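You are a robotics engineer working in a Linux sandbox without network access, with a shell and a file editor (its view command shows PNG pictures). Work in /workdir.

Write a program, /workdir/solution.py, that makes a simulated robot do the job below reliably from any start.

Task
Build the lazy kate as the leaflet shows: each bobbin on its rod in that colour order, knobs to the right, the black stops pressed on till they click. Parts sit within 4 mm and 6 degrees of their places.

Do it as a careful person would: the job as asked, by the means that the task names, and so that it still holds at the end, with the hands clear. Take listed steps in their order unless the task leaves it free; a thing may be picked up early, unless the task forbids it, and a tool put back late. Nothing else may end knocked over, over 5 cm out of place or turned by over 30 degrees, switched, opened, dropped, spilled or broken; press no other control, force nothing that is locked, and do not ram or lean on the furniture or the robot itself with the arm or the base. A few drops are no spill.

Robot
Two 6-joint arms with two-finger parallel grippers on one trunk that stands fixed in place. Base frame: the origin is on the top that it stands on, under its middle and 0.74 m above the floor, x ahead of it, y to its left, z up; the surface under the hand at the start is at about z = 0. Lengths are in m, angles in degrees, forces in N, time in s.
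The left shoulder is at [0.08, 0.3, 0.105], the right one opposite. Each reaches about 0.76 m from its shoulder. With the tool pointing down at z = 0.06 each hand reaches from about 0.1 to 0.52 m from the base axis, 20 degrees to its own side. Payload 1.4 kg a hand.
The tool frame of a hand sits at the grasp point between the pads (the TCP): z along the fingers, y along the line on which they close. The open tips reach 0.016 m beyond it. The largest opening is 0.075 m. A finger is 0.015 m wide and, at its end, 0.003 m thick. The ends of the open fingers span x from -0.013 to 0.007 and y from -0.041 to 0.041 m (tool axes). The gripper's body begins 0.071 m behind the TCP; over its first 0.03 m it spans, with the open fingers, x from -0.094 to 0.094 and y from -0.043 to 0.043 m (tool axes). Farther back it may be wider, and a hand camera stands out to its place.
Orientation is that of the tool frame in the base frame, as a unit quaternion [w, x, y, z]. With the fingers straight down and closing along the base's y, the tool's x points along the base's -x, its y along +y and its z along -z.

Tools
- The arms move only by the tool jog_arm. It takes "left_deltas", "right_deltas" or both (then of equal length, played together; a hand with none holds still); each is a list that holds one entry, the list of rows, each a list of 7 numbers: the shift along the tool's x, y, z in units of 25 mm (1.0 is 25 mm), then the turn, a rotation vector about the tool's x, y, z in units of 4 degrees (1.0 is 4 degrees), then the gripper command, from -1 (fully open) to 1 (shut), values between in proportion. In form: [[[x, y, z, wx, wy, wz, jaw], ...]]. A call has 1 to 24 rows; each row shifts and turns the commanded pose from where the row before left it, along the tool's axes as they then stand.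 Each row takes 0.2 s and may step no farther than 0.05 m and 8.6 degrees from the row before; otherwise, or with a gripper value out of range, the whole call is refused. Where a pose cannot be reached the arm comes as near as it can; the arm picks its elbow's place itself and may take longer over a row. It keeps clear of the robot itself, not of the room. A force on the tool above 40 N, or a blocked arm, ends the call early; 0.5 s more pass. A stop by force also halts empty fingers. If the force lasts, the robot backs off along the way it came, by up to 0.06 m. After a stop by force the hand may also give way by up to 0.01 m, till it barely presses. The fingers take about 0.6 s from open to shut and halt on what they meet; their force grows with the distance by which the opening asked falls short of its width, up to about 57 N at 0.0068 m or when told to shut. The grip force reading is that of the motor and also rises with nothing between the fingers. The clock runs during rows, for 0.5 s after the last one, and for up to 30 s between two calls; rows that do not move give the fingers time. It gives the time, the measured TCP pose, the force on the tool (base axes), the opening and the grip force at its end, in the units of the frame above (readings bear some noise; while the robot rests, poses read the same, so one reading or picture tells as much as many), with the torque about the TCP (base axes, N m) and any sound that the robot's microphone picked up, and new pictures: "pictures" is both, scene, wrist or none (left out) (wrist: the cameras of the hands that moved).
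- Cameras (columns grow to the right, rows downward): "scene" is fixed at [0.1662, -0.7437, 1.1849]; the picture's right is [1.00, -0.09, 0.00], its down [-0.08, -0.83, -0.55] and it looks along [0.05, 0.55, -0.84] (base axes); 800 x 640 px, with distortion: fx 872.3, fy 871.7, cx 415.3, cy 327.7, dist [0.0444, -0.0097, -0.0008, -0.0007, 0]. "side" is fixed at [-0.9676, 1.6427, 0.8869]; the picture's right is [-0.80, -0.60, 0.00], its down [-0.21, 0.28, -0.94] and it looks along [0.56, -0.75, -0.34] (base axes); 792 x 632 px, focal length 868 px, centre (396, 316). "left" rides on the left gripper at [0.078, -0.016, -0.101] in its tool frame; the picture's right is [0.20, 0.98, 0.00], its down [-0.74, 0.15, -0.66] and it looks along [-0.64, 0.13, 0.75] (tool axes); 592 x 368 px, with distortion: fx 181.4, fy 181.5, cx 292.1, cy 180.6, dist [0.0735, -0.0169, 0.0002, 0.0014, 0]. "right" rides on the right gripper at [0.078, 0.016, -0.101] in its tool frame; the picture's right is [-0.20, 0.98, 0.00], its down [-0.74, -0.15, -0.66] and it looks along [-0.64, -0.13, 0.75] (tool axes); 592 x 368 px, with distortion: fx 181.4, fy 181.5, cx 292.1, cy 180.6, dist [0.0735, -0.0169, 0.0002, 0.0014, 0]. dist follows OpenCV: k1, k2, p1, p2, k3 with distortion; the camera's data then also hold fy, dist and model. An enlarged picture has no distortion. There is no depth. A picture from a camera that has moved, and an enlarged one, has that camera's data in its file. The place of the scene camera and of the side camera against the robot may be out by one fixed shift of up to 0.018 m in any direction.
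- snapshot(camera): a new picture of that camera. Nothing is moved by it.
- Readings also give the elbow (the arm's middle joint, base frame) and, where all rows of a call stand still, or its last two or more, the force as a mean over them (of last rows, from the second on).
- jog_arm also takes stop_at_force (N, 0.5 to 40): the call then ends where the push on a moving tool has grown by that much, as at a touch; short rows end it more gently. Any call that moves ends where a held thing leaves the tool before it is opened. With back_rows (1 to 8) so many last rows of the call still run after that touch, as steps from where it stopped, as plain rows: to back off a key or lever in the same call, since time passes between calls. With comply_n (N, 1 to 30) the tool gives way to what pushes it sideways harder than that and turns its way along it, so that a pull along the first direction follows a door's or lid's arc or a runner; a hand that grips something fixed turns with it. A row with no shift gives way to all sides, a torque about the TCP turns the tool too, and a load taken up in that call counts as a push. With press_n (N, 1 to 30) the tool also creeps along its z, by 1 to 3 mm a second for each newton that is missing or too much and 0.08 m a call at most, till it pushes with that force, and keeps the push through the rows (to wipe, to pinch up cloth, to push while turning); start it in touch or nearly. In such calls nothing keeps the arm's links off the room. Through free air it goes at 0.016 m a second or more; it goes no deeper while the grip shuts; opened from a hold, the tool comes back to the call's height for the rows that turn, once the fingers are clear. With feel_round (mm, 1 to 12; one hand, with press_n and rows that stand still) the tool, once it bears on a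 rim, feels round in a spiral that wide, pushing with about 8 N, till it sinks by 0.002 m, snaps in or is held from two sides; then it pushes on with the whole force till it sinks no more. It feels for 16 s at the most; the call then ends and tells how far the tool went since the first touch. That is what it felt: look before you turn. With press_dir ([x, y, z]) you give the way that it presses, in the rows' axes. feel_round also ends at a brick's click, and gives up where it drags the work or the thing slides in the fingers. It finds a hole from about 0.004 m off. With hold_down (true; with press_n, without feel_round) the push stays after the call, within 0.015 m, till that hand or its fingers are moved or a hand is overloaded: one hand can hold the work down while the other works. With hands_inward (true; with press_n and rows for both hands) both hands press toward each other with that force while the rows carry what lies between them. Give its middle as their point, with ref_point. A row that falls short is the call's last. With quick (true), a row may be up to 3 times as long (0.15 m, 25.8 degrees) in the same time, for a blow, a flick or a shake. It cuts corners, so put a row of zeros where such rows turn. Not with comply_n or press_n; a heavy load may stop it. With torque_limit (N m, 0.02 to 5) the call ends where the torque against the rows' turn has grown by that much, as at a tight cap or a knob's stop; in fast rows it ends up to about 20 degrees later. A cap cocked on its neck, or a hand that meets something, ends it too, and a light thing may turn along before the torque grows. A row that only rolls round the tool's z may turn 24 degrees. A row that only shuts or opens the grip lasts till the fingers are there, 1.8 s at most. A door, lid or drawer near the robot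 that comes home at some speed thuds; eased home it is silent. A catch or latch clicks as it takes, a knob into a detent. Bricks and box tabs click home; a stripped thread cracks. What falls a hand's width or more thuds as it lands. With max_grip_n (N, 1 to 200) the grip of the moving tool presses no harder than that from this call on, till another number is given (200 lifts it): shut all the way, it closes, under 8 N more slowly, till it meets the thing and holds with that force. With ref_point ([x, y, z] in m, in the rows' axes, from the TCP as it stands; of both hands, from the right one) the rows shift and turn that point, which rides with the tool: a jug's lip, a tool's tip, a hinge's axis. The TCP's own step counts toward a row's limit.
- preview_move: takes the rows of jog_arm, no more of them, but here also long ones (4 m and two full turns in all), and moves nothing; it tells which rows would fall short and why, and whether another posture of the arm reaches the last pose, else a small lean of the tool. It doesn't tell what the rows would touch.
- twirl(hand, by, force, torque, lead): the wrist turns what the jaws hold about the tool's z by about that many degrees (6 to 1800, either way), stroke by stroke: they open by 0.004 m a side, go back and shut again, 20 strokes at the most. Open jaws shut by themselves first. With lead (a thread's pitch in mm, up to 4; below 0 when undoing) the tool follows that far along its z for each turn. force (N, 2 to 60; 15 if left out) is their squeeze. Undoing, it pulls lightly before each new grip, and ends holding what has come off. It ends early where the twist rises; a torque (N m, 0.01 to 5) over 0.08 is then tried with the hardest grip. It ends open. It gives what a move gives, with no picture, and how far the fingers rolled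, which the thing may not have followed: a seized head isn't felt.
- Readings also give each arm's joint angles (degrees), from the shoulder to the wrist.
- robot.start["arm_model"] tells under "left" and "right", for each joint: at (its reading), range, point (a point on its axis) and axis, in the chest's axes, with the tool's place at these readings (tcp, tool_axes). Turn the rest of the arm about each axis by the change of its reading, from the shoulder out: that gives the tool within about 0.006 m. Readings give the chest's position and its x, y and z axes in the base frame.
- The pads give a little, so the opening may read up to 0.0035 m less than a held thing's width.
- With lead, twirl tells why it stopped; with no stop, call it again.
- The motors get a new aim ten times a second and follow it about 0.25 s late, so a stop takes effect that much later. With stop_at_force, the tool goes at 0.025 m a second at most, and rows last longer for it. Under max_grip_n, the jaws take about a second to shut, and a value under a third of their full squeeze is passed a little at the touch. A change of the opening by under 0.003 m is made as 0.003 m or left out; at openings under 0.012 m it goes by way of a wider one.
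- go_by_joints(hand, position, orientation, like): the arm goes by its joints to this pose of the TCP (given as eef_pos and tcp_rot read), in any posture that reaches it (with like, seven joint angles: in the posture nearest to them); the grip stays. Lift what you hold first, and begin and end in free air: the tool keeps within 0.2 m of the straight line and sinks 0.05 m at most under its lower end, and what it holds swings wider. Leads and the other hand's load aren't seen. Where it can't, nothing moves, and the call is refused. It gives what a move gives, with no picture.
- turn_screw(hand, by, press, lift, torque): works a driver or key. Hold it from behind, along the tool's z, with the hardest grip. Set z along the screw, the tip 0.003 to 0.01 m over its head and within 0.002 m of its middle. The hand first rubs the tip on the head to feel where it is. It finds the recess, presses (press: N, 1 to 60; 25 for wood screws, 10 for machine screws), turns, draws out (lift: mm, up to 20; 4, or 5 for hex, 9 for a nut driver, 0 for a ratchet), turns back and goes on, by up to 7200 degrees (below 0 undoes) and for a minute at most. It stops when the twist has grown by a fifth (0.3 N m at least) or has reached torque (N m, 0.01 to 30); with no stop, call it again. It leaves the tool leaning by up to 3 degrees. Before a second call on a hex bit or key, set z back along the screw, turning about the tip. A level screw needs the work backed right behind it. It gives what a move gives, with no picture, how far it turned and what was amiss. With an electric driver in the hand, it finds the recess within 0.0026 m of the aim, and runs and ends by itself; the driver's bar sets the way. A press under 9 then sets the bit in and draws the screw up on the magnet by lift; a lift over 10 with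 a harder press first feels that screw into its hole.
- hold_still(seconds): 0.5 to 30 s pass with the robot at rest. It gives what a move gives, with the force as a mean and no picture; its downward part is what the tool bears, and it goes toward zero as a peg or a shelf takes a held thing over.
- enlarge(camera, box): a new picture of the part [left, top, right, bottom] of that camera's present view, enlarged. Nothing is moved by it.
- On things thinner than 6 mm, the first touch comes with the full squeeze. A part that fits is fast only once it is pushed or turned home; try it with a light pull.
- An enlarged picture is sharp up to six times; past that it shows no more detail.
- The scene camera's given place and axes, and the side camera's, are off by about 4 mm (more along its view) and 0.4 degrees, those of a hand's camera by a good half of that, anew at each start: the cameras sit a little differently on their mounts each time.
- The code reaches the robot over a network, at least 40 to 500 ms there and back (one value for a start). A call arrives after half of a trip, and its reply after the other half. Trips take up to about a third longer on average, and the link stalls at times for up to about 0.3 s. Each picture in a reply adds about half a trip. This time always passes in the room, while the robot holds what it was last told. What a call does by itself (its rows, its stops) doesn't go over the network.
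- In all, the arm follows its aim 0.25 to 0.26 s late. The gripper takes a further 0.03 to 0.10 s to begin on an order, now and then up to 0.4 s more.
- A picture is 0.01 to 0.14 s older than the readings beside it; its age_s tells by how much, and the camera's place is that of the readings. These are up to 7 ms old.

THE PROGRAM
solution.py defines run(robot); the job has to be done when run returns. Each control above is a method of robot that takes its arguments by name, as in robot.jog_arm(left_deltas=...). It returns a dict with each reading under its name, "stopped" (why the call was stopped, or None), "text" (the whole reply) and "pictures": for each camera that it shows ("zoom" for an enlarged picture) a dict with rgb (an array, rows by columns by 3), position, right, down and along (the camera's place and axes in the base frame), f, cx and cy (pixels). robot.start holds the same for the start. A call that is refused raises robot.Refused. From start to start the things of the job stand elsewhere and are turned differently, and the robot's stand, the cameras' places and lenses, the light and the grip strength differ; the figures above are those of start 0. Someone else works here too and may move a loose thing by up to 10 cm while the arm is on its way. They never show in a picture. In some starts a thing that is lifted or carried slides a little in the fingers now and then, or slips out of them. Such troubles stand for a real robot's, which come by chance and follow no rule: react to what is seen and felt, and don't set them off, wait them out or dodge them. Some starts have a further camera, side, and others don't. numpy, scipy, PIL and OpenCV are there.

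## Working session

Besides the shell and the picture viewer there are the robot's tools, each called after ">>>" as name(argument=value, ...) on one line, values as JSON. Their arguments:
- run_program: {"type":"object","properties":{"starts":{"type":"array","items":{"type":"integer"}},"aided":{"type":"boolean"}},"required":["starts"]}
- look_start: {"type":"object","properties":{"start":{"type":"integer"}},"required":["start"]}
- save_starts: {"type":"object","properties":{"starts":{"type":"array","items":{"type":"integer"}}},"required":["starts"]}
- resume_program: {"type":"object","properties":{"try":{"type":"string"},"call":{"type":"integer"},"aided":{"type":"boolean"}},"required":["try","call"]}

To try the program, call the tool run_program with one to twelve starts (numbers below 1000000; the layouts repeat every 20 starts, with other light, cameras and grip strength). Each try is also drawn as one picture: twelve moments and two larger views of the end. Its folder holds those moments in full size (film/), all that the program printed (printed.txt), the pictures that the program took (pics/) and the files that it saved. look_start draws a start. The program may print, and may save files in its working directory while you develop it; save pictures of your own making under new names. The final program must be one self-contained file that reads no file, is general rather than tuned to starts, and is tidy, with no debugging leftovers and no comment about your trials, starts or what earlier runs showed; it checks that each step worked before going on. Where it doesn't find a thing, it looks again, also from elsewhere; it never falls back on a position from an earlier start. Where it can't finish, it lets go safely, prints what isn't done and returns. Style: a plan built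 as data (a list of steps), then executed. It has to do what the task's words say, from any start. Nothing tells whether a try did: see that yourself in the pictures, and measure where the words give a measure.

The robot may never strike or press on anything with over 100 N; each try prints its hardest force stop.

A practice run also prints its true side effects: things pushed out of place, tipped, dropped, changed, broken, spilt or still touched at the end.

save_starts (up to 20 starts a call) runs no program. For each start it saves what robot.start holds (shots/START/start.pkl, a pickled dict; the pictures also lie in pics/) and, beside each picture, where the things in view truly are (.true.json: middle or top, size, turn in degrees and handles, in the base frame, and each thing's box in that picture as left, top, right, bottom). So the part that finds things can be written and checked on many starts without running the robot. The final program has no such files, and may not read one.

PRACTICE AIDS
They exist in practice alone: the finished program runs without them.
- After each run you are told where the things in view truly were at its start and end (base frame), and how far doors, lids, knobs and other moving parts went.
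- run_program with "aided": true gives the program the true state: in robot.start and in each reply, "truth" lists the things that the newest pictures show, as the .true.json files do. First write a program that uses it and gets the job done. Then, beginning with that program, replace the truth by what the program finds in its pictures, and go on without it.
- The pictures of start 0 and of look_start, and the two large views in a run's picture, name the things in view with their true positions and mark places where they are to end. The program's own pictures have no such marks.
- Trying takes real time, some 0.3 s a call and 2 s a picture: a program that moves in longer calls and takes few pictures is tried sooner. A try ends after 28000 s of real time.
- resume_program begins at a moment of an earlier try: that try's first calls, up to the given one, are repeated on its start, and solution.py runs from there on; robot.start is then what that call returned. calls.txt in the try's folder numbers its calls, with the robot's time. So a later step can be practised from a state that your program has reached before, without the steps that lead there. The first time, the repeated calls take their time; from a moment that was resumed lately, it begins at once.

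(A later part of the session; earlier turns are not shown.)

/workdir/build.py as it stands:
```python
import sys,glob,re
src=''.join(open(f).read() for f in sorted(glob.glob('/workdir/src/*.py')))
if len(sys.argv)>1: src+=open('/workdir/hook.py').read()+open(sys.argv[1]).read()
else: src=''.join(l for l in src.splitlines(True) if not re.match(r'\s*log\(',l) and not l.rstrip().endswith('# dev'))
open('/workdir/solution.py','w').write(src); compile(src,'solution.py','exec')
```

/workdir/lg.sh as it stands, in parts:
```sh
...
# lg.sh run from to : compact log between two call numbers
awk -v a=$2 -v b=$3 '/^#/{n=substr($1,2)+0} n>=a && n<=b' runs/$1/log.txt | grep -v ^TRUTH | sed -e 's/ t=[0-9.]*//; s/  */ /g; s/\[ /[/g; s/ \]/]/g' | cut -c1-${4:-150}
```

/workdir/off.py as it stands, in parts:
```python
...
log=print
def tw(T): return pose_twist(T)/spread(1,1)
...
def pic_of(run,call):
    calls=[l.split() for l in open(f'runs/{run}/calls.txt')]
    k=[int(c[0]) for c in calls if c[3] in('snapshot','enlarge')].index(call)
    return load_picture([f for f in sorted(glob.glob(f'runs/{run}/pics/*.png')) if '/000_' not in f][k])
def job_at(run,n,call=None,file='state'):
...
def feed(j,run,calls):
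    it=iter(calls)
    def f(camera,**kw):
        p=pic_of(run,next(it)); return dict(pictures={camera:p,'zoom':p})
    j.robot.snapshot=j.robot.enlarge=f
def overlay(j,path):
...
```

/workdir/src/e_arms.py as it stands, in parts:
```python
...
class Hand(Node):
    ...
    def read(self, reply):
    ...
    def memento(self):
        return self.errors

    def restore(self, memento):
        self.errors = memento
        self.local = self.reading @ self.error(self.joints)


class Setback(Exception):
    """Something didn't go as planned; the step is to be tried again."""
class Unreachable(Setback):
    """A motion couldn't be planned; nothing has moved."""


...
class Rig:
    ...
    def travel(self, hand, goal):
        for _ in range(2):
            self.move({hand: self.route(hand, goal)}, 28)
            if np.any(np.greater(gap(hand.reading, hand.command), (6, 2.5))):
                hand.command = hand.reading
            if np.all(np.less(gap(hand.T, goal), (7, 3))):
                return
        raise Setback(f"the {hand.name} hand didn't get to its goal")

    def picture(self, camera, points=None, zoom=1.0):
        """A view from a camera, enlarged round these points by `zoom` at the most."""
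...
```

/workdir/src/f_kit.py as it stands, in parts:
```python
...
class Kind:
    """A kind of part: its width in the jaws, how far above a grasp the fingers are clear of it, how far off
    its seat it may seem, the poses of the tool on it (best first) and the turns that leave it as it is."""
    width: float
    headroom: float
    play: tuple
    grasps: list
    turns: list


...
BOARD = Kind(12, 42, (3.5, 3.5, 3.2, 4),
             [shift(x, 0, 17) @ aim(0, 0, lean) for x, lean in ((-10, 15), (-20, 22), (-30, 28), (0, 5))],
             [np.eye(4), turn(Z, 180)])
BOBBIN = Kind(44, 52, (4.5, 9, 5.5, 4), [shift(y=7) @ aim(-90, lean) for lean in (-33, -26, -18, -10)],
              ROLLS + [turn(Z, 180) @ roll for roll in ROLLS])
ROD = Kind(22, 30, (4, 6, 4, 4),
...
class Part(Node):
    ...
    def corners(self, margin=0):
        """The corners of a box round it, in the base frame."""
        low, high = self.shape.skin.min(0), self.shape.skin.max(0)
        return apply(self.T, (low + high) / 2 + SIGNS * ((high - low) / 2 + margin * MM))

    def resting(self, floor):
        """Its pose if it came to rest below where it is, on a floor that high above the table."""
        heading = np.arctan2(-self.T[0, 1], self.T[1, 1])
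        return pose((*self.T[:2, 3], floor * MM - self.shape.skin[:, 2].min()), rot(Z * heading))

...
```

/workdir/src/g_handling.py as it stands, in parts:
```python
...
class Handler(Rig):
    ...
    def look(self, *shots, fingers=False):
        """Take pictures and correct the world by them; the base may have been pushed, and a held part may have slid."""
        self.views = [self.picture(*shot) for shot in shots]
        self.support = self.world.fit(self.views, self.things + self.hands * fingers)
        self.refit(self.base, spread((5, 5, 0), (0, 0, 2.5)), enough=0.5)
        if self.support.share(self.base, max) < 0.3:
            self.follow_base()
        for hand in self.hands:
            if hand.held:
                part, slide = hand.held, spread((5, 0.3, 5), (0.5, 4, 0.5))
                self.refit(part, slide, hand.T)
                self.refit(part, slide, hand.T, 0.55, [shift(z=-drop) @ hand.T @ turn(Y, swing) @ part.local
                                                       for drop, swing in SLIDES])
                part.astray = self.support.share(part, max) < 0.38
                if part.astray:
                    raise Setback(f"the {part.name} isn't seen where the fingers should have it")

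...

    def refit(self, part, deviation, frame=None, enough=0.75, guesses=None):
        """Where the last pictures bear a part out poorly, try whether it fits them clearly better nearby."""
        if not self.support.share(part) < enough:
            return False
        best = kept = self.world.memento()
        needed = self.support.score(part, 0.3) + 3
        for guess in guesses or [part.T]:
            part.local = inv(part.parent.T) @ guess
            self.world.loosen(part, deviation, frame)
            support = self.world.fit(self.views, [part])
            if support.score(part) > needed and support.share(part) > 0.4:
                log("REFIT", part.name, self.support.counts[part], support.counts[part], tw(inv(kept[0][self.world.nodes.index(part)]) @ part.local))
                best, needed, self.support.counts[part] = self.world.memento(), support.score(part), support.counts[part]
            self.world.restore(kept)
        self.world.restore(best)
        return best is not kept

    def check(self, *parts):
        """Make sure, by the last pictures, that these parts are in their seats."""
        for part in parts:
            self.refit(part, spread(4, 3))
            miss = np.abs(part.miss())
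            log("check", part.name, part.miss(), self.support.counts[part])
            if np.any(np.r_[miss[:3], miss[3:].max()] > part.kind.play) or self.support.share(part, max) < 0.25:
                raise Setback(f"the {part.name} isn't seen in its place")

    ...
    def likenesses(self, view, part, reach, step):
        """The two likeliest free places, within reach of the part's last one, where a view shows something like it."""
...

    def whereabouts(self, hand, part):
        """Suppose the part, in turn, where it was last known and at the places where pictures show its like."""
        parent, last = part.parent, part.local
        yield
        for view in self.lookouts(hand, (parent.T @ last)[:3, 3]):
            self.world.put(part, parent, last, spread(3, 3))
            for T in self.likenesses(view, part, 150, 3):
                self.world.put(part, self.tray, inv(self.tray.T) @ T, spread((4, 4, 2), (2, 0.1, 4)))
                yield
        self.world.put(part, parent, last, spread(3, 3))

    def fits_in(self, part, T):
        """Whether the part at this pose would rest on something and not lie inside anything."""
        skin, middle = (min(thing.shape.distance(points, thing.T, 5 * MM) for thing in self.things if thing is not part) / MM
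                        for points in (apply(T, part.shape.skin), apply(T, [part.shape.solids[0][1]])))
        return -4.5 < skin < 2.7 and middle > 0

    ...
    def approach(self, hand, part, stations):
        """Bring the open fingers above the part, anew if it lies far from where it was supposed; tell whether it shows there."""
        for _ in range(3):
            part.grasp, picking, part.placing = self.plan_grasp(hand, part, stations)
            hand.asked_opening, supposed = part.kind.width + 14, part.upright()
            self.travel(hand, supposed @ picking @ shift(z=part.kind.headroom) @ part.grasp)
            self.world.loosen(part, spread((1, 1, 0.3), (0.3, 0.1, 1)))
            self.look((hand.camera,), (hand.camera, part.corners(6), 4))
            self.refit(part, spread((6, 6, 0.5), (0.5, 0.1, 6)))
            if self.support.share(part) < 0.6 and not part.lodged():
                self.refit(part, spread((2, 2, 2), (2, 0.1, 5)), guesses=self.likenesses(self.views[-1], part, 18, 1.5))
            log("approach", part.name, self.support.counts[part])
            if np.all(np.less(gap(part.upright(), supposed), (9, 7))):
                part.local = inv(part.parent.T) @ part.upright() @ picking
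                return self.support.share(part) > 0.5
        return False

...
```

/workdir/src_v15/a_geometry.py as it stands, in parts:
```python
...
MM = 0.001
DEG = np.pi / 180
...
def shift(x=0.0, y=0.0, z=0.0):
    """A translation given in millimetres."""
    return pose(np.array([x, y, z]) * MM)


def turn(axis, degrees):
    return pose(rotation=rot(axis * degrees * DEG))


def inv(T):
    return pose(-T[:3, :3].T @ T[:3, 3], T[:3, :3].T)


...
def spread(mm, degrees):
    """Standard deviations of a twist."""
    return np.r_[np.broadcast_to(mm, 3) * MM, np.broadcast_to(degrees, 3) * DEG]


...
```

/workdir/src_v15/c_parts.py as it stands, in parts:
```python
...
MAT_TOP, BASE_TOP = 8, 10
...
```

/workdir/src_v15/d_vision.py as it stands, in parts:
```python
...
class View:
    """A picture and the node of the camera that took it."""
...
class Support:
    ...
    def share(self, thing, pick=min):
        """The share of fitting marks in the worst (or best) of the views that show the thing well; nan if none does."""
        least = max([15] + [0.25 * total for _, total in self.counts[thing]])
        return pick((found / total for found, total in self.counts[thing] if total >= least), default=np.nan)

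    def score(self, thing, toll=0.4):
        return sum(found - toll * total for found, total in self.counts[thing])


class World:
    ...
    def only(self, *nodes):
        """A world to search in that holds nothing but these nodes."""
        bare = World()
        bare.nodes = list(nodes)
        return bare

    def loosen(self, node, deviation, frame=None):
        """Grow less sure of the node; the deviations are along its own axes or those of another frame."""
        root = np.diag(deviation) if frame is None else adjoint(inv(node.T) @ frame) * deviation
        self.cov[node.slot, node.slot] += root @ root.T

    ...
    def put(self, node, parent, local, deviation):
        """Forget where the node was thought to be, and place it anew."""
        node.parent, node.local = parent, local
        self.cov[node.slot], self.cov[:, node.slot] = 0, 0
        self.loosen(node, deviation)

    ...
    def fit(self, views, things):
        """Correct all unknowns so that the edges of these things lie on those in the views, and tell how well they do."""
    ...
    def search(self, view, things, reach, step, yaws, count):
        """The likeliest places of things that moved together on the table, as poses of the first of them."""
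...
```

View /workdir/view/s.png

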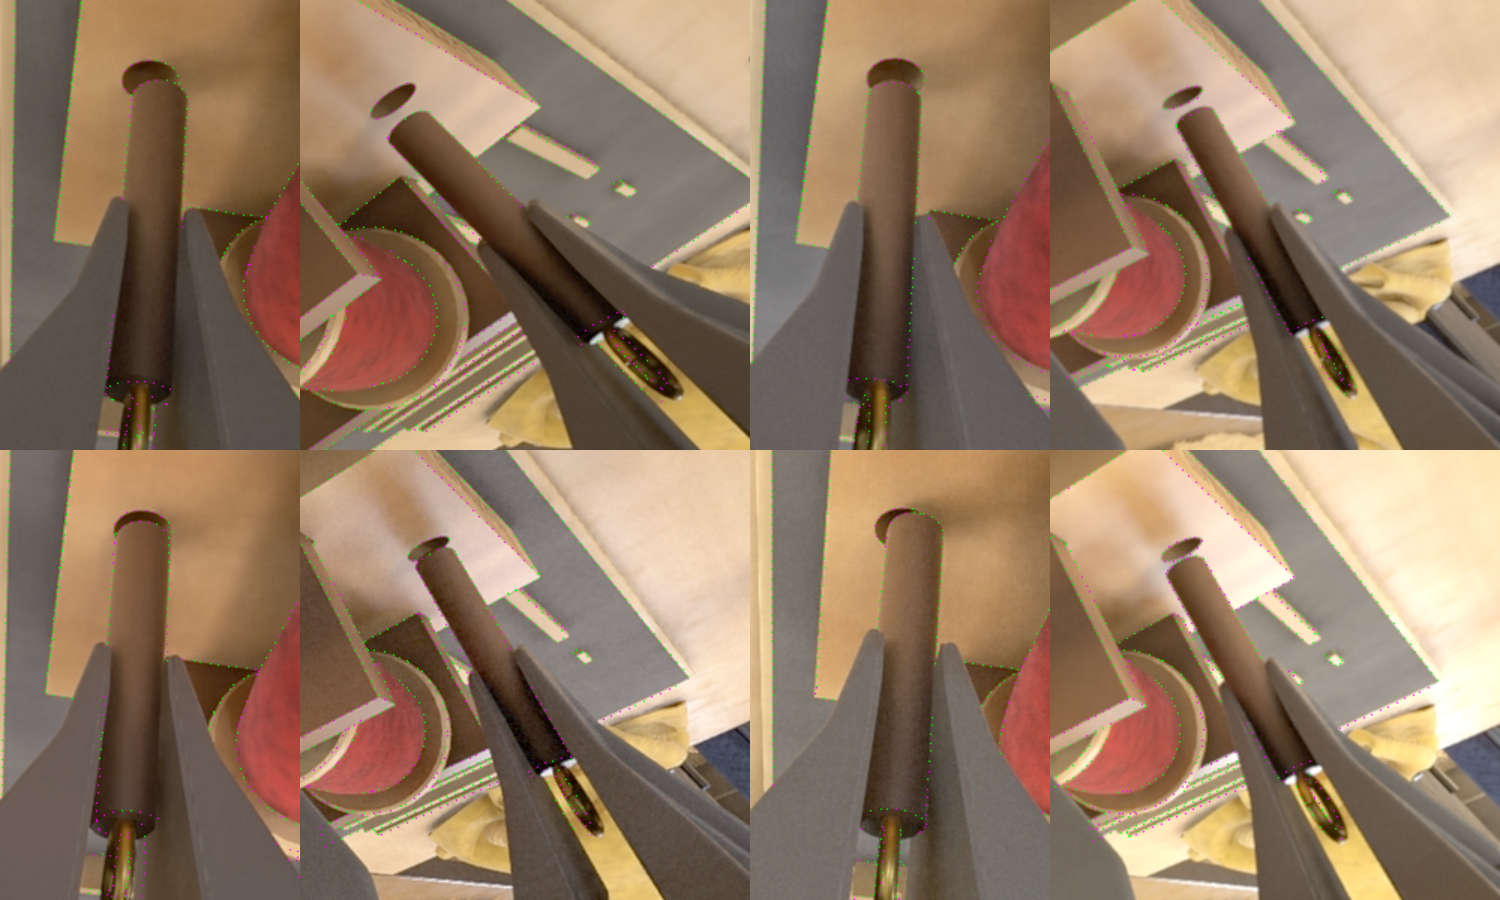

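```bash
cd /workdir && n=$(grep -n "MISCHIEF drop middle stop" runs/017_start9/log.txt | cut -d: -f1); sed -n "$n,+60p" runs/017_start9/log.txt | sed -e 's/ t=[0-9.]*//; s/  */ /g; s/\[ /[/g; s/ \]/]/g' | cut -c1-420
```

```text
MISCHIEF drop middle stop [276.5 353.8 57.7]
#367 | l5 at [277.9 363.5 67.4] off [-0.3 -2.1 0.6 -0.1 0.1 -0.1] F [2.4 0.9 0.2] w 36.5
#368 | l8 at [317.2 218.8 66.9] off [0.3 -0.8 -1.1 0.2 -0.1 -0.2] F [2.8 0. -0.5] w 0.0
SETBACK press the middle stop on the middle stop slipped from the fingers
LOST middle stop [317.2 218.8 66.9] False
#369 | l2 at [316.7 218.4 66.8] off [-0.2 -1.3 -1.2 0.2 -0.1 -0.4] F [2.2 1.2 0.6] w 36.0
#370 | l5 at [316.3 215.6 59.8] off [-0.8 -0.9 -0.1 0.4 0.1 0.1] F [-2.8 -0.8 -0.8] w 36.0
TRUTH 371 79 rod stop [285. 351. 19.] None
#372 fit 0.8s surprise 2.0 bas:130/140,271/273 lefboa:57/65 yelbob:14/17 farsto:24/27 midsto:3/36,2/142
#372 fit 0.2s surprise 0.5 midsto:4/34,2/144
search middle stop left [(array([315.9, 222.9, 19.]), 90), (array([330.9, 222.9, 19.]), 90)]
#372 fit 0.2s surprise 0.6 midsto:8/30,20/116
#372 fit 0.2s surprise 0.4 midsto:5/27,18/114
approach middle stop [(3, 36), (2, 142)]
search middle stop scene [(array([266.3, 343.9, 19.]), 105), (array([266.3, 343.9, 18.5]), -135)]
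#374 | l17 at [264.4 316.5 61.8] off [0. 0. 0. 0. 0. 0.] F [1.5 -0.1 1.5] w 36.0 <left hand out of reach, approached as far as the arm can: row 13 (row 13: the arm would meet the robot's body; short by 0.004 m and 4.0 degrees)>
#375 | l6 at [264.5 317.8 61.7] off [0. 0. 0. 0. 0. 0.] F [1.6 -0.4 0.9] w 36.0 <left hand out of reach, approached as far as the arm can: row 2 (row 2: the arm would meet the robot's body; short by 0.007 m and 6.0 degrees)>
SETBACK press the middle stop on the left hand didn't get to its goal
#376 | l6 at [264.4 317.8 61.7] off [0. 0. 0. 0. 0. 0.] F [2. -0.4 0.7] w 36.0 <left hand out of reach, approached as far as the arm can: row 2 (row 2: the arm would meet the robot's body; short by 0.006 m and 7.0 degrees)>
#377 | l6 at [264.4 317.8 61.6] off [0. 0. 0. 0. 0. 0.] F [1.6 -0.1 1.1] w 36.0 <left hand out of reach, approached as far as the arm can: row 2 (row 2: the arm would meet the robot's body; short by 0.007 m and 7.0 degrees)>
SETBACK press the middle stop on the left hand didn't get to its goal
#378 | l6 at [264.4 317.8 61.6] off [0. 0. 0. 0. 0. 0.] F [1.5 -0.8 1.2] w 36.0 <left hand out of reach, approached as far as the arm can: row 2 (row 2: the arm would meet the robot's body; short by 0.007 m and 7.0 degrees)>
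#379 | l6 at [264.3 317.8 61.6] off [0. 0. 0. 0. 0. 0.] F [0.8 0.2 1.] w 36.0 <left hand out of reach, approached as far as the arm can: row 2 (row 2: the arm would meet the robot's body; short by 0.007 m and 7.0 degrees)>
SETBACK press the middle stop on the left hand didn't get to its goal
#380 | l6 at [264.3 317.8 61.5] off [0. 0. 0. 0. 0. 0.] F [1.2 0.1 1.2] w 36.0 <left hand out of reach, approached as far as the arm can: row 2 (row 2: the arm would meet the robot's body; short by 0.006 m and 7.0 degrees)>
#381 | l6 at [264.3 317.8 61.5] off [0. 0. 0. 0. 0. 0.] F [0.6 -0.5 0.4] w 36.0 <left hand out of reach, approached as far as the arm can: row 2 (row 2: the arm would meet the robot's body; short by 0.007 m and 7.0 degrees)>
SETBACK press the middle stop on the left hand didn't get to its goal
=== checkpoint 381 12 failed real=2250
#382 | r1 at [318.9 29.5 69.6] off [0. -0.2 0.2 -0. -0. 0.] F [-1. -1.1 0.3] w 20.0
#383 | r2 at [318.9 30.5 70.3] off [0. 0.8 1. 0.1 -0.1 0.1] F [-0.5 -0.8 -0.5] w 34.0
#384 | r4 at [319.5 31.3 99.] off [0.6 1.6 -0.6 0.2 -0.1 0.2] F [-0.4 -1.3 -2.3] w 34.0
#385 | l9 at [276.2 313.8 127.9] off [0.4 1.3 -0.3 0.2 -0.4 0.7] F [-2.1 -1.4 -1.9] w 6.0
#386 | r11 at [274.9 -98.6 127.4] off [-2.5 -1.2 -1. -0.1 0.4 0.2] F [1.8 1.5 1.8] w 4.0
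```

```bash
cd /workdir && n=$(grep -n "MISCHIEF moved left board" runs/017_start13/log.txt | cut -d: -f1); sed -n "$n,+42p" runs/017_start13/log.txt | sed -e 's/ t=[0-9.]*//; s/  */ /g; s/\[ /[/g; s/ \]/]/g' | cut -c1-200
```

```text
MISCHIEF moved left board [280.9 445.1 39.2]
#60 | l23 at [322.7 445.3 98.3] off [-0.1 1.3 0.5 0.2 0.2 0.] F [0.8 0.9 0.9] w 26.6
TRUTH 61 68 kate side board [265. 451. 39.] None
#62 fit 1.2s surprise 3.5 lefboa:83/110,120/176
#62 fit 0.4s surprise 1.2 lefboa:78/106,120/174
approach left board [(83, 110), (120, 176)]
#63 | l7 at [323.2 445. 57.6] off [-0.3 0.8 0.9 -0. 0.4 0.] F [0.6 0.3 2.2] w 26.6
#64 | l1 at [322.9 444.3 56.4] off [-0.7 0.6 0.7 -0.1 0.5 0.] F [1.7 0.2 0.] w 26.6
#65 | l2 at [323. 444.6 56.3] off [-0.6 0.9 0.5 -0.1 0.4 -0.1] F [2.3 1.4 2.] w 11.7
#66 | l4 at [324.1 444.9 81.3] off [1. 0.4 -1. 0.1 -0.2 0.1] F [0.6 1. -3.3] w 11.7
TRUTH 67 70 kate side board [265. 450. 64.] None
#67 fit 0.5s surprise 1.1 lefboa:103/152
#67 fit 0.2s surprise 1.3 lefboa:98/153
#68 | r7 at [334.7 -81.6 112.8] off [-1.8 -1.8 -0.4 -0.2 0.3 0.2] F [-0.9 -1.4 -1.1] w 4.2
#69 | l23 at [321.3 103.9 107.2] off [-0.9 1.4 -0. 0.1 0.6 -0.4] F [1.4 -0.8 1.2] w 11.7
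TRUTH 70 60 kate side board [273. 109. 87.] None
#71 fit 1.4s surprise 3.4 bas:61/61,179/239 rigboa:77/82,79/88 lefboa:92/113,42/84 yelbob:76/82,6/22 farsto:16/25
#71 fit 0.3s surprise 1.0 lefboa:91/114,51/81
#71 fit 0.2s surprise 3.7 lefboa:32/90,10/60
#71 fit 0.2s surprise 3.6 lefboa:92/114,49/83
#71 fit 0.3s surprise 2.7 lefboa:80/112,46/76
#71 fit 0.4s surprise 2.0 lefboa:89/114,48/80
#71 fit 0.4s surprise 3.8 lefboa:84/111,47/77
#71 fit 0.4s surprise 3.9 lefboa:54/109,33/96
#71 fit 0.3s surprise 2.6 lefboa:93/108,54/85
#71 fit 0.3s surprise 4.9 lefboa:92/115,48/85
#72 | l4 at [320.5 104.2 92.8] off [-1.2 1.4 1. -0. 0.6 -0.5] F [1.4 -0.6 1.1] w 11.7
TRUTH 73 60 kate side board [273. 109. 71.] None
#74 fit 0.5s surprise 5.0 tra:221/232,133/214 bas:100/100,162/310 rigboa:85/97,165/181 lefboa:141/174,33/197 yelbob:72/78,4/54
#74 fit 0.6s surprise 1.0 lefboa:142/163,37/203
#74 fit 0.7s surprise 5.4 lefboa:142/163,37/202
#74 fit 0.5s surprise 3.7 lefboa:142/170,34/201
#74 fit 0.5s surprise 2.0 lefboa:131/172,32/189
#74 fit 0.6s surprise 1.7 lefboa:132/173,31/196
#74 fit 0.6s surprise 3.5 lefboa:126/172,36/191
#74 fit 0.8s surprise 6.5 lefboa:63/163,31/235
#74 fit 0.5s surprise 3.3 lefboa:142/169,38/201
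#74 fit 0.6s surprise 6.0 lefboa:141/159,42/213
#75 | l1 at [321.3 103.7 91.8] off [-1.3 2.1 0.4 -0. 0.6 -0.3] F [2. -1. -0.1] w 11.7
#76 | l1 at [321. 102.6 91.7] off [-1.9 1.7 0.2 0.2 0.6 -0.5] F [-1.7 2.5 0.6] w 11.7
#77 | l1 at [321.2 102.6 91.5] off [-2.3 1.7 0.1 0.3 0.6 -0.5] F [-0.5 1. 0.5] w 11.7
#78 | l1 at [321.4 102.9 92.] off [-2.5 2. 0.4 0.4 0.6 -0.6] F [-2.2 1.5 -2.] w 11.7
line up left board [4. 1.] [1. 0.2] [(141, 174), (33, 197)]
```

```bash
cd /workdir && cp -r src src_v16 && python3 - <<'E'
import re
def sub(f,a,b,n=1):
    s=open(f).read(); assert s.count(a)>=1,(f,a); open(f,'w').write(s.replace(a,b) if n==0 else s.replace(a,b,n))
sub('src/f_kit.py','''    its seat it may seem, the poses of the tool on it (best first) and the turns that leave it as it is."""
    width: float
    headroom: float
    play: tuple
    grasps: list
    turns: list
''','''    its seat it may seem, the poses of the tool on it (best first), the turns that leave it as it is and the
    least share of its edges that shows when it is held."""
    width: float
    headroom: float
    play: tuple
    grasps: list
    turns: list
    shows: float = 0.38
''')
sub('src/f_kit.py','''            [np.eye(4), turn(Z, 180)])

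# Slides''','''            [np.eye(4), turn(Z, 180)], 0.22)

# Slides''')
sub('src/g_handling.py','part.astray = self.support.share(part, max) < 0.38','part.astray = self.support.share(part, max) < part.kind.shows')
sub('src/g_handling.py','self.support.share(part, max) < 0.25:','self.support.share(part, max) < 0.22:')
sub('src/e_arms.py','''raise Setback(f"the {hand.name} hand didn't get to its goal")''','''raise Unreachable(f"the {hand.name} hand didn't get to its goal")''')
sub('src/e_arms.py','''"""A motion couldn't be planned; nothing has moved."""''','''"""A hand can't get to where it is wanted."""''')
sub('src/g_handling.py','''            self.refit(part, spread((6, 6, 0.5), (0.5, 0.1, 6)))
''','''            self.refit(part, spread((6, 6, 0.5), (0.5, 0.1, 6)))
            if part.kind is BOARD:
                self.refit(part, spread((6, 0.5, 0.5), 0.3), enough=1, guesses=[part.T @ shift(x) for x in range(-96, 97, 12)])
''')
E
cat t10.py; ls runs/017_start13/looks | head -20; grep -n "approach" runs/017_start13/log.txt
```

```text
exec(open('off.py').read())
for run,n,calls,name in (('016_start0',363,(362,363),'far stop'),('016_start9',110,(109,110),'far rod')):
    j=job_at(run,n,file='looks/look'); feed(j,run,calls); part=j.parts[name]; hand=j.left if 'stop' in name else j.right
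    t=time.time(); j.look((hand.camera,),(hand.camera,)); print(j.support.counts[part],time.time()-t)
    j.refit(part, spread((2, 2, 2), (2, 0.1, 5)), guesses=j.likenesses(j.views[-1], part, 18, 1.5)); print(j.support.counts[part],tw(part.T),time.time()-t)
    cv2.imwrite(f'view/{name[4:]}.png',overlay(j,None)[:,:,::-1])
look_002.pkl
look_006.pkl
look_007.pkl
look_011.pkl
look_012.pkl
look_015.pkl
look_020.pkl
look_025.pkl
look_028.pkl
look_033.pkl
look_036.pkl
look_042.pkl
look_046.pkl
look_049.pkl
look_054.pkl
look_062.pkl
look_067.pkl
look_071.pkl
look_074.pkl
look_081.pkl
16:approach right board [(99, 111), (151, 178)]
82:approach left board [(91, 108), (139, 172)]
98:approach left board [(83, 110), (120, 176)]
251:approach left board [(64, 101), (104, 162)]
375:approach left board [(63, 95), (97, 152)]
```

```bash
cd /workdir && export OMP_NUM_THREADS=1 OPENBLAS_NUM_THREADS=1 && cat > t11.py <<'E'
exec(open('off.py').read())
for run,n,calls,name in (('017_start13',62,(61,62),'left board'),('017_start13',54,(53,54),'left board'),('017_start13',15,(14,15),'right board')):
  try:
    j=job_at(run,n,file='looks/look'); feed(j,run,calls); part=j.parts[name]; hand=j.left
    t=time.time(); j.look((hand.camera,),(hand.camera,)); print(j.support.counts[part],time.time()-t, tw(part.T))
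    j.refit(part, spread((6, 0.5, 0.5), 0.3), enough=1, guesses=[part.T @ shift(x) for x in range(-96, 97, 12)]); print(j.support.counts[part],tw(part.T),time.time()-t)
  except Exception as e: print(run,n,repr(e))
p=pic_of('017_start9',373); cv2.imwrite('view/s.png',p['rgb'][:,:,::-1])
E
python3 t11.py
```

```text
[(79, 110), (122, 175)] 0.942734956741333 [333.3 443.7  38.8  -0.9   0.   -1.7]
[(79, 110), (122, 175)] [333.3 443.7  38.8  -0.9   0.   -1.7] 4.431244373321533
017_start13 54 ValueError('53 is not in list')
[(99, 111), (149, 176)] 1.1140389442443848 [330.2 384.3  39.1  -0.6   0.   -1.5]
[(99, 111), (149, 176)] [330.2 384.3  39.1  -0.6   0.   -1.5] 4.769935369491577
```

View /workdir/view/s.png

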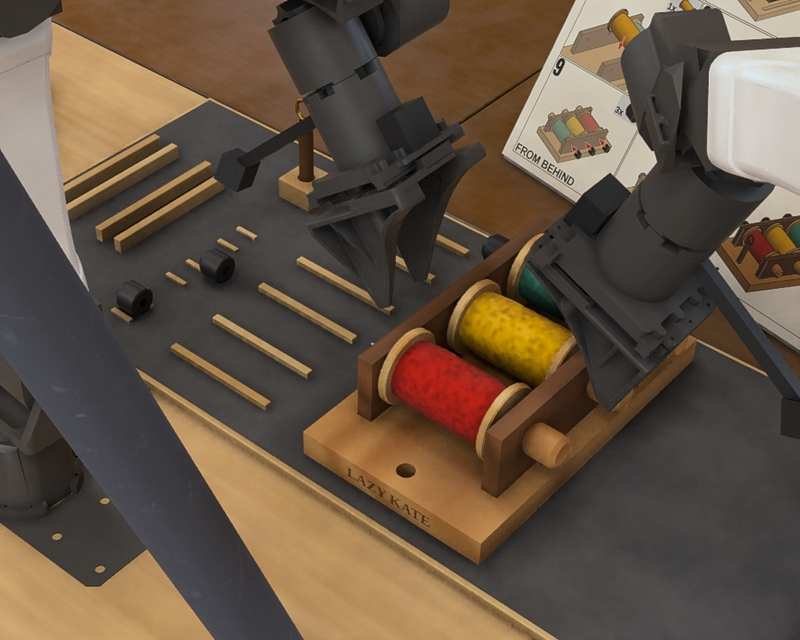

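```bash
cd /workdir && export OMP_NUM_THREADS=1 OPENBLAS_NUM_THREADS=1 && cat > t11.py <<'E'
exec(open('off.py').read())
run='017_start13'
j=job_at(run,62,file='looks/look'); feed(j,run,(61,62)); part=j.parts['left board']; hand=j.left
j.look((hand.camera,),(hand.camera,)); a=overlay(j,None)
T=part.T
for x in range(-96,97,12):
    k=j.world.memento(); part.local=inv(part.parent.T)@T@shift(x); j.world.loosen(part,spread((6,.5,.5),.3)); s=j.world.fit(j.views,[part]); print(x,s.counts[part],round(s.score(part)),tw(part.T))
    if x==-72: b=overlay(j,None)
    j.world.restore(k)
cv2.imwrite('view/s.png',np.vstack([a,b])[:,:,::-1])
run='017_start9'
j=job_at(run,372,file='looks/look'); part=j.parts['middle stop']; v=View(pic_of(run,373),j.scene)
starts = [part.resting(floor) for floor in (MAT_TOP, MAT_TOP + 20)]
last=part.local
for st in starts:
    part.local=inv(part.parent.T)@st
    for s,T in j.world.only(j.tray,part).search(v,[part],150,3,np.arange(0,360,15),12): print(round(s),T[:3,3]/MM,round(np.arctan2(-T[0, 1], T[1, 1]) / DEG),j.fits_in(part,T))
    print()
E
python3 t11.py
```

```text
-96 [(55, 70), (88, 113)] 70 [240.7 446.3  38.4  -1.2  -0.   -1.7]
-84 [(61, 81), (95, 129)] 72 [258.1 445.7  38.6  -1.3  -0.1  -1.6]
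-72 [(79, 92), (122, 146)] 106 [269.5 445.5  38.5  -1.2  -0.1  -1.6]
-60 [(74, 83), (117, 133)] 105 [281.1 445.2  38.4  -1.2   0.   -1.6]
-48 [(74, 82), (117, 133)] 105 [282.5 445.1  38.4  -1.2   0.1  -1.6]
-36 [(59, 79), (97, 129)] 73 [294.9 444.9  38.4  -1.   -0.1  -1.6]
-24 [(65, 88), (109, 144)] 81 [316.9 444.2  38.5  -1.2  -0.   -1.6]
-12 [(63, 89), (100, 144)] 70 [326.4 443.8  38.6  -1.2  -0.1  -1.6]
0 [(60, 91), (97, 147)] 62 [341.6 443.4  38.6  -1.2  -0.1  -1.7]
12 [(65, 92), (98, 150)] 66 [340.1 443.5  38.6  -1.2  -0.1  -1.7]
24 [(60, 105), (93, 170)] 43 [357.2 442.9  38.9  -1.1  -0.1  -1.7]
36 [(53, 93), (92, 153)] 47 [374.5 442.5  39.   -1.1  -0.   -1.6]
48 [(46, 83), (73, 136)] 31 [381.9 442.2  38.9  -1.1  -0.1  -1.7]
60 [(35, 75), (61, 126)] 16 [387.7 442.1  38.8  -1.1  -0.   -1.7]
72 [(37, 70), (52, 114)] 15 [398.2 441.7  38.7  -1.1  -0.1  -1.8]
84 [(22, 57), (36, 96)] -3 [413.1 441.4  38.7  -1.2   0.1  -1.7]
96 [(24, 55), (34, 95)] -2 [428.2 440.9  38.8  -1.1   0.   -1.7]
75 [266.2 343.9  19. ] 105 True
75 [269.2 346.9  19. ] 165 True
74 [266.2 346.9  19. ] 150 True
68 [272.2 346.9  19. ] 135 True
68 [275.2 349.9  19. ] 180 True
67 [272.2 343.9  19. ] -165 True
65 [272.2 346.9  19. ] -105 True
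64 [266.2 343.9  19. ] -135 True
63 [272.2 346.9  19. ] -150 True
62 [269.2 343.9  19. ] 120 True
61 [203.2 358.9  19. ] -105 False
61 [269.2 343.9  19. ] -15 True

72 [254.2 325.9  39. ] 135 False
72 [188.2 343.9  39. ] 135 False
67 [191.2 346.9  39. ] 120 False
65 [191.2 349.9  39. ] 105 False
65 [251.2 325.9  39. ] 90 False
64 [254.2 331.9  39. ] 120 False
64 [251.2 328.9  39. ] 165 False
64 [188.2 340.9  39. ] -105 False
63 [254.2 331.9  39. ] 105 False
62 [194.2 349.9  39. ] -75 False
62 [188.2 343.9  39. ] -90 False
61 [191.2 346.9  39. ] 165 False
```

View /workdir/view/s.png

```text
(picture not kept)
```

```bash
cd /workdir && export OMP_NUM_THREADS=1 OPENBLAS_NUM_THREADS=1 && python3 - <<'E'
def sub(f,a,b,n=1):
    s=open(f).read(); assert s.count(a)>=1,(f,a); open(f,'w').write(s.replace(a,b,n))
g='src/g_handling.py'
sub(g,'def refit(self, part, deviation, frame=None, enough=0.75, guesses=None):','def refit(self, part, deviation, frame=None, enough=0.75, guesses=None, toll=0.3):')
sub(g,'needed = self.support.score(part, 0.3) + 3','needed = self.support.score(part, toll) + 3')
sub(g,'''                self.refit(part, spread((6, 0.5, 0.5), 0.3), enough=1, guesses=[part.T @ shift(x) for x in range(-96, 97, 12)])
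''','''                lengthwise = [part.T @ shift(x) for x in range(-96, 97, 12)]
                self.refit(part, spread((6, 0.5, 0.5), 0.3), enough=0.8, guesses=lengthwise, toll=0.37)
''')
sub(g,'''            self.world.put(part, parent, last, spread(3, 3))
            for T in self.likenesses(view, part, 150, 3):
                self.world.put(part, self.tray, inv(self.tray.T) @ T, spread((4, 4, 2), (2, 0.1, 4)))
                yield
''','''            self.world.put(part, parent, last, spread(3, 3))
            places = []
            for T in self.likenesses(view, part, 150, 3):
                self.suppose(part, T)
                places += self.likenesses(self.picture(view.camera, part.corners(25), 6), part, 15, 1.5)[:1] or [T]
            for T in places:
                self.suppose(part, T)
                yield
''')
sub(g,'''    def whereabouts(self, hand, part):''','''    def suppose(self, part, T):
        self.world.put(part, self.tray, inv(self.tray.T) @ T, spread((4, 4, 2), (2, 0.1, 4)))

    def whereabouts(self, hand, part):''')
E
cat > t11.py <<'E'
exec(open('off.py').read())
import re
for d in sorted(glob.glob('runs/01[57]_*'))[int(sys.argv[1])::2]:
    run=d.split('/')[1]; L=open(d+'/log.txt').read().split('\n')
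    for i,l in enumerate(L):
        m=re.match(r'approach (\w+ board)',l)
        if not m: continue
        n=int([re.match(r'#(\d+) fit',k).group(1) for k in L[:i] if re.match(r'#(\d+) fit',k)][-1])
        try:
            j=job_at(run,n,file='looks/look'); feed(j,run,(n-1,n)); part=j.parts[m.group(1)]; hand=j.left
            j.look((hand.camera,),(hand.camera,)); T=part.T; c=j.support.counts[part]; inc=j.support.score(part,.37)+3; sc=[]
            for x in range(-96,97,12):
                k=j.world.memento(); part.local=inv(part.parent.T)@T@shift(x); j.world.loosen(part,spread((6,.5,.5),.3)); s=j.world.fit(j.views,[part]); dx=tw(inv(T)@part.T)[0]
                if abs(dx)>4: sc.append((round(s.score(part)),round(dx)))
                j.world.restore(k)
            print(run,m.group(1),c,round(j.support.share(part),2),'needed',round(inc),'best other',max(sc),flush=True)
        except Exception as e: print(run,n,repr(e))
E
(python3 t11.py 0 > f1.txt &  python3 t11.py 1 > f2.txt; wait); sleep 5; cat f1.txt f2.txt
```

```text
015_start101 right board [(103, 115), (161, 183)] 0.88 needed 157 best other (130, -9)
015_start101 left board [(98, 114), (154, 184)] 0.84 needed 145 best other (105, -7)
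015_start103 right board [(95, 114), (164, 183)] 0.83 needed 152 best other (133, -13)
015_start103 left board [(95, 112), (145, 184)] 0.79 needed 133 best other (86, -9)
015_start105 right board [(101, 115), (173, 183)] 0.88 needed 167 best other (139, -8)
015_start105 left board [(101, 116), (161, 184)] 0.87 needed 154 best other (98, -6)
015_start107 right board [(96, 115), (149, 184)] 0.81 needed 137 best other (118, -13)
015_start107 left board [(90, 115), (153, 185)] 0.78 needed 135 best other (105, -16)
015_start109 right board [(99, 115), (170, 185)] 0.86 needed 161 best other (142, -12)
015_start109 left board [(70, 88), (122, 142)] 0.8 needed 110 best other (91, 8)
015_start61 right board [(102, 114), (163, 184)] 0.89 needed 158 best other (123, 11)
015_start61 left board [(80, 87), (121, 139)] 0.87 needed 120 best other (104, 4)
017_start0 right board [(92, 111), (144, 180)] 0.8 needed 131 best other (110, 9)
017_start0 left board [(95, 114), (155, 181)] 0.83 needed 144 best other (97, -20)
017_start10 right board [(94, 114), (153, 185)] 0.82 needed 139 best other (132, -10)
017_start10 left board [(94, 114), (148, 184)] 0.8 needed 135 best other (122, -30)
017_start14 right board [(89, 109), (165, 190)] 0.82 needed 146 best other (83, -12)
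017_start14 left board [(92, 110), (151, 178)] 0.84 needed 139 best other (100, -39)
017_start3 right board [(94, 113), (153, 184)] 0.83 needed 140 best other (125, -11)
017_start3 left board [(70, 85), (115, 140)] 0.82 needed 105 best other (99, -29)
017_start6 right board [(100, 110), (143, 169)] 0.85 needed 143 best other (124, -8)
017_start6 left board [(79, 99), (130, 160)] 0.8 needed 116 best other (78, -25)
017_start8 right board [(92, 108), (157, 178)] 0.85 needed 146 best other (127, 12)
017_start8 left board [(74, 90), (119, 143)] 0.82 needed 110 best other (98, -27)
015_start102 right board [(92, 114), (152, 184)] 0.81 needed 137 best other (120, -13)
015_start102 left board [(72, 89), (116, 139)] 0.81 needed 107 best other (110, -26)
015_start104 right board [(92, 113), (155, 180)] 0.81 needed 142 best other (129, -12)
015_start104 left board [(99, 114), (151, 182)] 0.83 needed 143 best other (120, -4)
015_start106 right board [(98, 113), (156, 182)] 0.86 needed 148 best other (130, -13)
015_start106 left board [(74, 87), (116, 139)] 0.83 needed 109 best other (96, -22)
015_start108 right board [(94, 115), (150, 185)] 0.81 needed 136 best other (124, -11)
015_start108 left board [(97, 115), (150, 185)] 0.81 needed 139 best other (99, 7)
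015_start34 right board [(84, 104), (148, 185)] 0.8 needed 128 best other (76, -47)
015_start34 left board [(88, 113), (145, 181)] 0.78 needed 127 best other (119, -26)
015_start74 right board [(109, 111), (175, 193)] 0.91 needed 175 best other (104, -11)
015_start74 left board [(96, 115), (164, 184)] 0.83 needed 152 best other (90, -17)
017_start1 right board [(103, 113), (171, 185)] 0.91 needed 167 best other (136, -11)
017_start1 left board [(94, 108), (151, 175)] 0.86 needed 143 best other (90, -66)
017_start13 right board [(99, 111), (149, 176)] 0.85 needed 145 best other (124, -23)
017_start13 left board [(87, 106), (136, 169)] 0.8 needed 124 best other (100, 5)
017_start13 left board [(79, 110), (122, 175)] 0.7 needed 99 best other (106, -64)
017_start13 left board [(62, 101), (106, 161)] 0.61 needed 74 best other (90, -51)
017_start13 left board [(61, 95), (96, 154)] 0.62 needed 68 best other (86, -59)
017_start2 right board [(98, 116), (160, 183)] 0.84 needed 150 best other (129, -14)
017_start2 left board [(71, 87), (118, 137)] 0.82 needed 109 best other (99, 7)
017_start5 right board [(90, 115), (163, 184)] 0.78 needed 145 best other (127, -9)
017_start5 left board [(68, 87), (113, 141)] 0.78 needed 100 best other (88, -13)
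017_start7 right board [(98, 114), (166, 182)] 0.86 needed 157 best other (131, -23)
017_start7 left board [(77, 87), (119, 140)] 0.85 needed 115 best other (106, 7)
017_start9 right board [(96, 116), (156, 182)] 0.83 needed 145 best other (125, -9)
017_start9 left board [(75, 89), (113, 140)] 0.81 needed 106 best other (101, -9)
```

```bash
cd /workdir && sed -i 's/enough=0.8, guesses=lengthwise/guesses=lengthwise/' src/g_handling.py && python3 build.py && cat src/a_geometry.py && sed -n 60,141p src/b_shapes.py && cat > lint.py <<'E'
import ast,re,collections
src=open('solution.py').read(); t=ast.parse(src)
words=collections.Counter(re.findall(r'[A-Za-z_]\w*',re.sub(r'""".*?"""|#.*','',src,flags=re.S*0)))
for n in ast.walk(t):
    names=[]
    if isinstance(n,(ast.FunctionDef,ast.ClassDef)): names=[n.name]
    elif isinstance(n,(ast.Import,ast.ImportFrom)): names=[a.asname or a.name for a in n.names]
    elif isinstance(n,ast.Name) and isinstance(n.ctx,ast.Store): names=[n.id]
    elif isinstance(n,ast.Attribute) and isinstance(n.ctx,ast.Store): names=[n.attr]
    for x in names:
        if words[x]<2 and x not in('run','_'): print('once:',x,n.lineno)
for f in ast.walk(t):
    if isinstance(f,ast.FunctionDef):
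        st={n.id for n in ast.walk(f) if isinstance(n,ast.Name) and isinstance(n.ctx,ast.Store)}|{a.arg for a in f.args.args}
        ld={n.id for n in ast.walk(f) if isinstance(n,ast.Name) and isinstance(n.ctx,ast.Load)}
        u=st-ld-{'_','self'}
        if u: print('unused in',f.name,u)
print('long',[(i+1,len(l)) for i,l in enumerate(src.split('\n')) if len(l)>132]); print(len(src.split('\n')),'lines'); print([l for l in src.split('\n') if re.search(r'\blog\(|open\(|dev\b|truth|pickle',l)])
E
python3 lint.py
```

```text
import re
from collections import defaultdict, namedtuple
from contextlib import contextmanager, suppress
from dataclasses import dataclass
from functools import cached_property, lru_cache
from itertools import chain, product

import cv2
import numpy as np
from scipy.linalg import block_diag
from scipy.spatial import ConvexHull
from scipy.spatial.transform import Rotation

MM = 0.001
DEG = np.pi / 180
X, Y, Z = np.eye(3)
SIGNS = np.array(list(product((-1, 1), repeat=3)))


# ---------------------------------------------------------------- rigid motions

def rot(vector):
    return cv2.Rodrigues(np.asarray(vector, float))[0]


def rotvec(matrix):
    return Rotation.from_matrix(matrix[:3, :3]).as_rotvec()


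def pose(position=(0, 0, 0), rotation=None):
    T = np.eye(4)
    T[:3, 3] = position
    if rotation is not None:
        T[:3, :3] = rotation
    return T


def shift(x=0.0, y=0.0, z=0.0):
    """A translation given in millimetres."""
    return pose(np.array([x, y, z]) * MM)


def turn(axis, degrees):
    return pose(rotation=rot(axis * degrees * DEG))


def inv(T):
    return pose(-T[:3, :3].T @ T[:3, 3], T[:3, :3].T)


def apply(T, points):
    return np.asarray(points) @ T[:3, :3].T + T[:3, 3]


def unit(v):
    return v / (np.linalg.norm(v, axis=-1, keepdims=True) + 1e-12)


def skew(v):
    return np.cross(np.eye(3), v)


def adjoint(T):
    """Carries a twist (shift, turn) from the frame T into the frame that T is given in."""
    R = T[:3, :3]
    return np.block([[R, skew(T[:3, 3]) @ R], [np.zeros((3, 3)), R]])


def twist_pose(twist):
    return pose(twist[:3], rot(twist[3:]))


def pose_twist(T):
    return np.r_[T[:3, 3], rotvec(T)]


def spread(mm, degrees):
    """Standard deviations of a twist."""
    return np.r_[np.broadcast_to(mm, 3) * MM, np.broadcast_to(degrees, 3) * DEG]


def square(matrix):
    """The rotation that is nearest to a matrix of rounded numbers."""
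    u, _, v = np.linalg.svd(matrix)
    return u @ v


def gap(A, B):
    """Millimetres and degrees between two poses."""
    return np.linalg.norm(A[:3, 3] - B[:3, 3]) / MM, np.linalg.norm(rotvec(A[:3, :3].T @ B[:3, :3])) / DEG


def blend(A, B, share):
    return pose(A[:3, 3] + share * (B[:3, 3] - A[:3, 3]), A[:3, :3] @ rot(share * rotvec(A[:3, :3].T @ B[:3, :3])))


def glide(poses, mm, degrees):
    """The poses after the first, with others between them so that no step is longer than given."""
    steps = []
    for A, B in zip(poses, poses[1:]):
        count = max(int(np.ceil(max(np.divide(gap(A, B), (mm, degrees))) - 1e-6)), 1)
        steps += [blend(A, B, (k + 1) / count) for k in range(count)]
    return steps


def aim(yaw=0.0, lean_y=0.0, lean_x=0.0):
    """The tool pointing down, turned about the vertical, then with its fingers leaning towards +y and +x."""
    return turn(Y, -lean_x) @ turn(X, lean_y) @ turn(Z, yaw) @ turn(Y, 180)


def level(T):
    """The frame rolled about its y axis till its z axis is as upright as can be."""
    x = unit(np.cross(T[:3, 1], Z))
    return pose(T[:3, 3], np.c_[x, T[:3, 1], np.cross(x, T[:3, 1])])
        for i in range(8):
            for bit in (1, 2, 4):
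                if edges and not i & bit:
                    self.line(corners[i], corners[i | bit])
        return self.solid(corners, material)

    def lathe(self, axis, profile, material, rings=None):
        """A convex turned solid; the profile lists (place along the axis, radius)."""
        for i in range(len(profile)) if rings is None else rings:
            self.ring(axis * profile[i][0], axis, profile[i][1])
        vague = 0.7 * MM if material == "steel" else 0
        self.tubes += [(axis, *np.array([*a, *b]) * MM, vague) for a, b in zip(profile, profile[1:])]
        return self.solid(np.vstack([circle(axis * h, axis, r, 24)[0] for h, r in profile]), material)

    def hoop(self, centre, axis, radius, wire, material):
        points, radial = circle(np.asarray(centre, float), axis, radius, 32)
        self.hoops.append((points * MM, np.cross(axis, radial) * radius * np.pi / 16 * MM, wire * MM))
        sections = [[p + wire * side for side in (r, -r, axis, -axis)] for p, r in zip(points[::4], radial[::4])]
        for a, b in zip(sections, sections[1:] + sections[:1]):
            self.solid(a + b, material)
        return self

    @cached_property
    def skin(self):
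        """Points all over the surface, a few millimetres apart."""
        points = []
        for a, b, c in self.triangles:
            count = int(max(np.linalg.norm([a - b, b - c, c - a], axis=1)) / (4 * MM)) + 1
            u, v = (w[..., None] / count for w in np.triu_indices(count + 1))
            points.append(a + u * (b - a) + (1 - v) * (c - a))
        points = np.vstack(points)
        return points[np.unique(np.round(points / (4 * MM)), axis=0, return_index=True)[1]]

    def distance(self, points, T, limit):
        """How near points come to the solids at the pose T, up to a limit; below zero inside them."""
        middle = points.mean(0)
        extent = np.abs(points - middle).max() * np.sqrt(3)
        middle, local = apply(inv(T), middle), None
        for planes, centre, radius, _ in self.solids:
            if np.max(planes[:, :3] @ middle + planes[:, 3]) < extent + limit:
                local = apply(inv(T), points) if local is None else local
                near = local[np.sum((local - centre) ** 2, 1) < (radius + max(limit, 0)) ** 2]
                if len(near):
                    limit = min(limit, (planes[:, :3] @ near.T + planes[:, 3:]).max(0).min())
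        return limit

    def outline(self, eye):
        """For an eye in the shape's frame, rows of: a point, the step along the edge, the side of a recess, and
        the shift by which the rim of shiny metal may seem to lie elsewhere."""
        rows = list(self.edges)
        for axis, h0, r0, h1, r1, vague in self.tubes:
            across = eye - axis * (eye @ axis)
            cos = (r0 + (r1 - r0) / (h1 - h0) * (eye @ axis - h0)) / (np.linalg.norm(across) + 1e-9)
            if abs(cos) < 0.99:
                count = max(int(round(2 * abs(h1 - h0) / MM)), 2)
                share = (np.arange(count)[:, None] + 0.5) / count
                for side in (-1, 1):
                    radial = cos * unit(across) + side * np.sqrt(1 - cos * cos) * np.cross(axis, unit(across))
                    a, b = axis * h0 + r0 * radial, axis * h1 + r1 * radial
                    rows.append(np.c_[a + share * (b - a), np.tile(np.r_[(b - a) / count, 0, 0, 0, vague * radial], (count, 1))])
        for points, steps, wire in self.hoops:
            rows += [np.c_[points + side * unit(np.cross(steps, eye - points)), steps] for side in (-wire, wire)]
        return np.vstack([np.pad(block, ((0, 0), (0, 12 - block.shape[1]))) for block in rows])

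    def hits(self, eye, rays):
        """For each solid that some rays may meet: those rays, where they enter it and its core, and the face."""
        for planes, centre, radius, material in self.solids:
            along = rays @ (centre - eye)
            gap2 = np.sum((centre - eye) ** 2)
            near = np.flatnonzero((gap2 - along ** 2 < radius ** 2) & (along > -radius))
            if material == AIR or not len(near):
                continue
            rate = rays[near] @ planes[:, :3].T
            rate[np.abs(rate) < 1e-9] = 1e-9
            height = planes[:, :3] @ eye + planes[:, 3]
            entries = []
            for skin in (0.3 * MM, 0.0):
                t = -(height + skin) / rate
                inward = np.where(rate < 0, t, -np.inf)
                first = inward.max(1)
                entries.append(np.where((first < np.where(rate > 0, t, np.inf).min(1)) & (first > 0), first, np.inf))
            yield near, entries[1], entries[0], planes[inward.argmax(1), :3], material
once: __len__ 484
long [(679, 144), (1544, 138), (1691, 143)]
1779 lines
['    log = np.log(np.asarray(rgb, np.float32) + 12)', '    return np.clip(np.log((0.9 * this_edge + 0.1 * any_edge + 1e-9) / (0.3 * plain + 0.7 * any_edge + 1e-9)) + 1, -2, 4)']
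```

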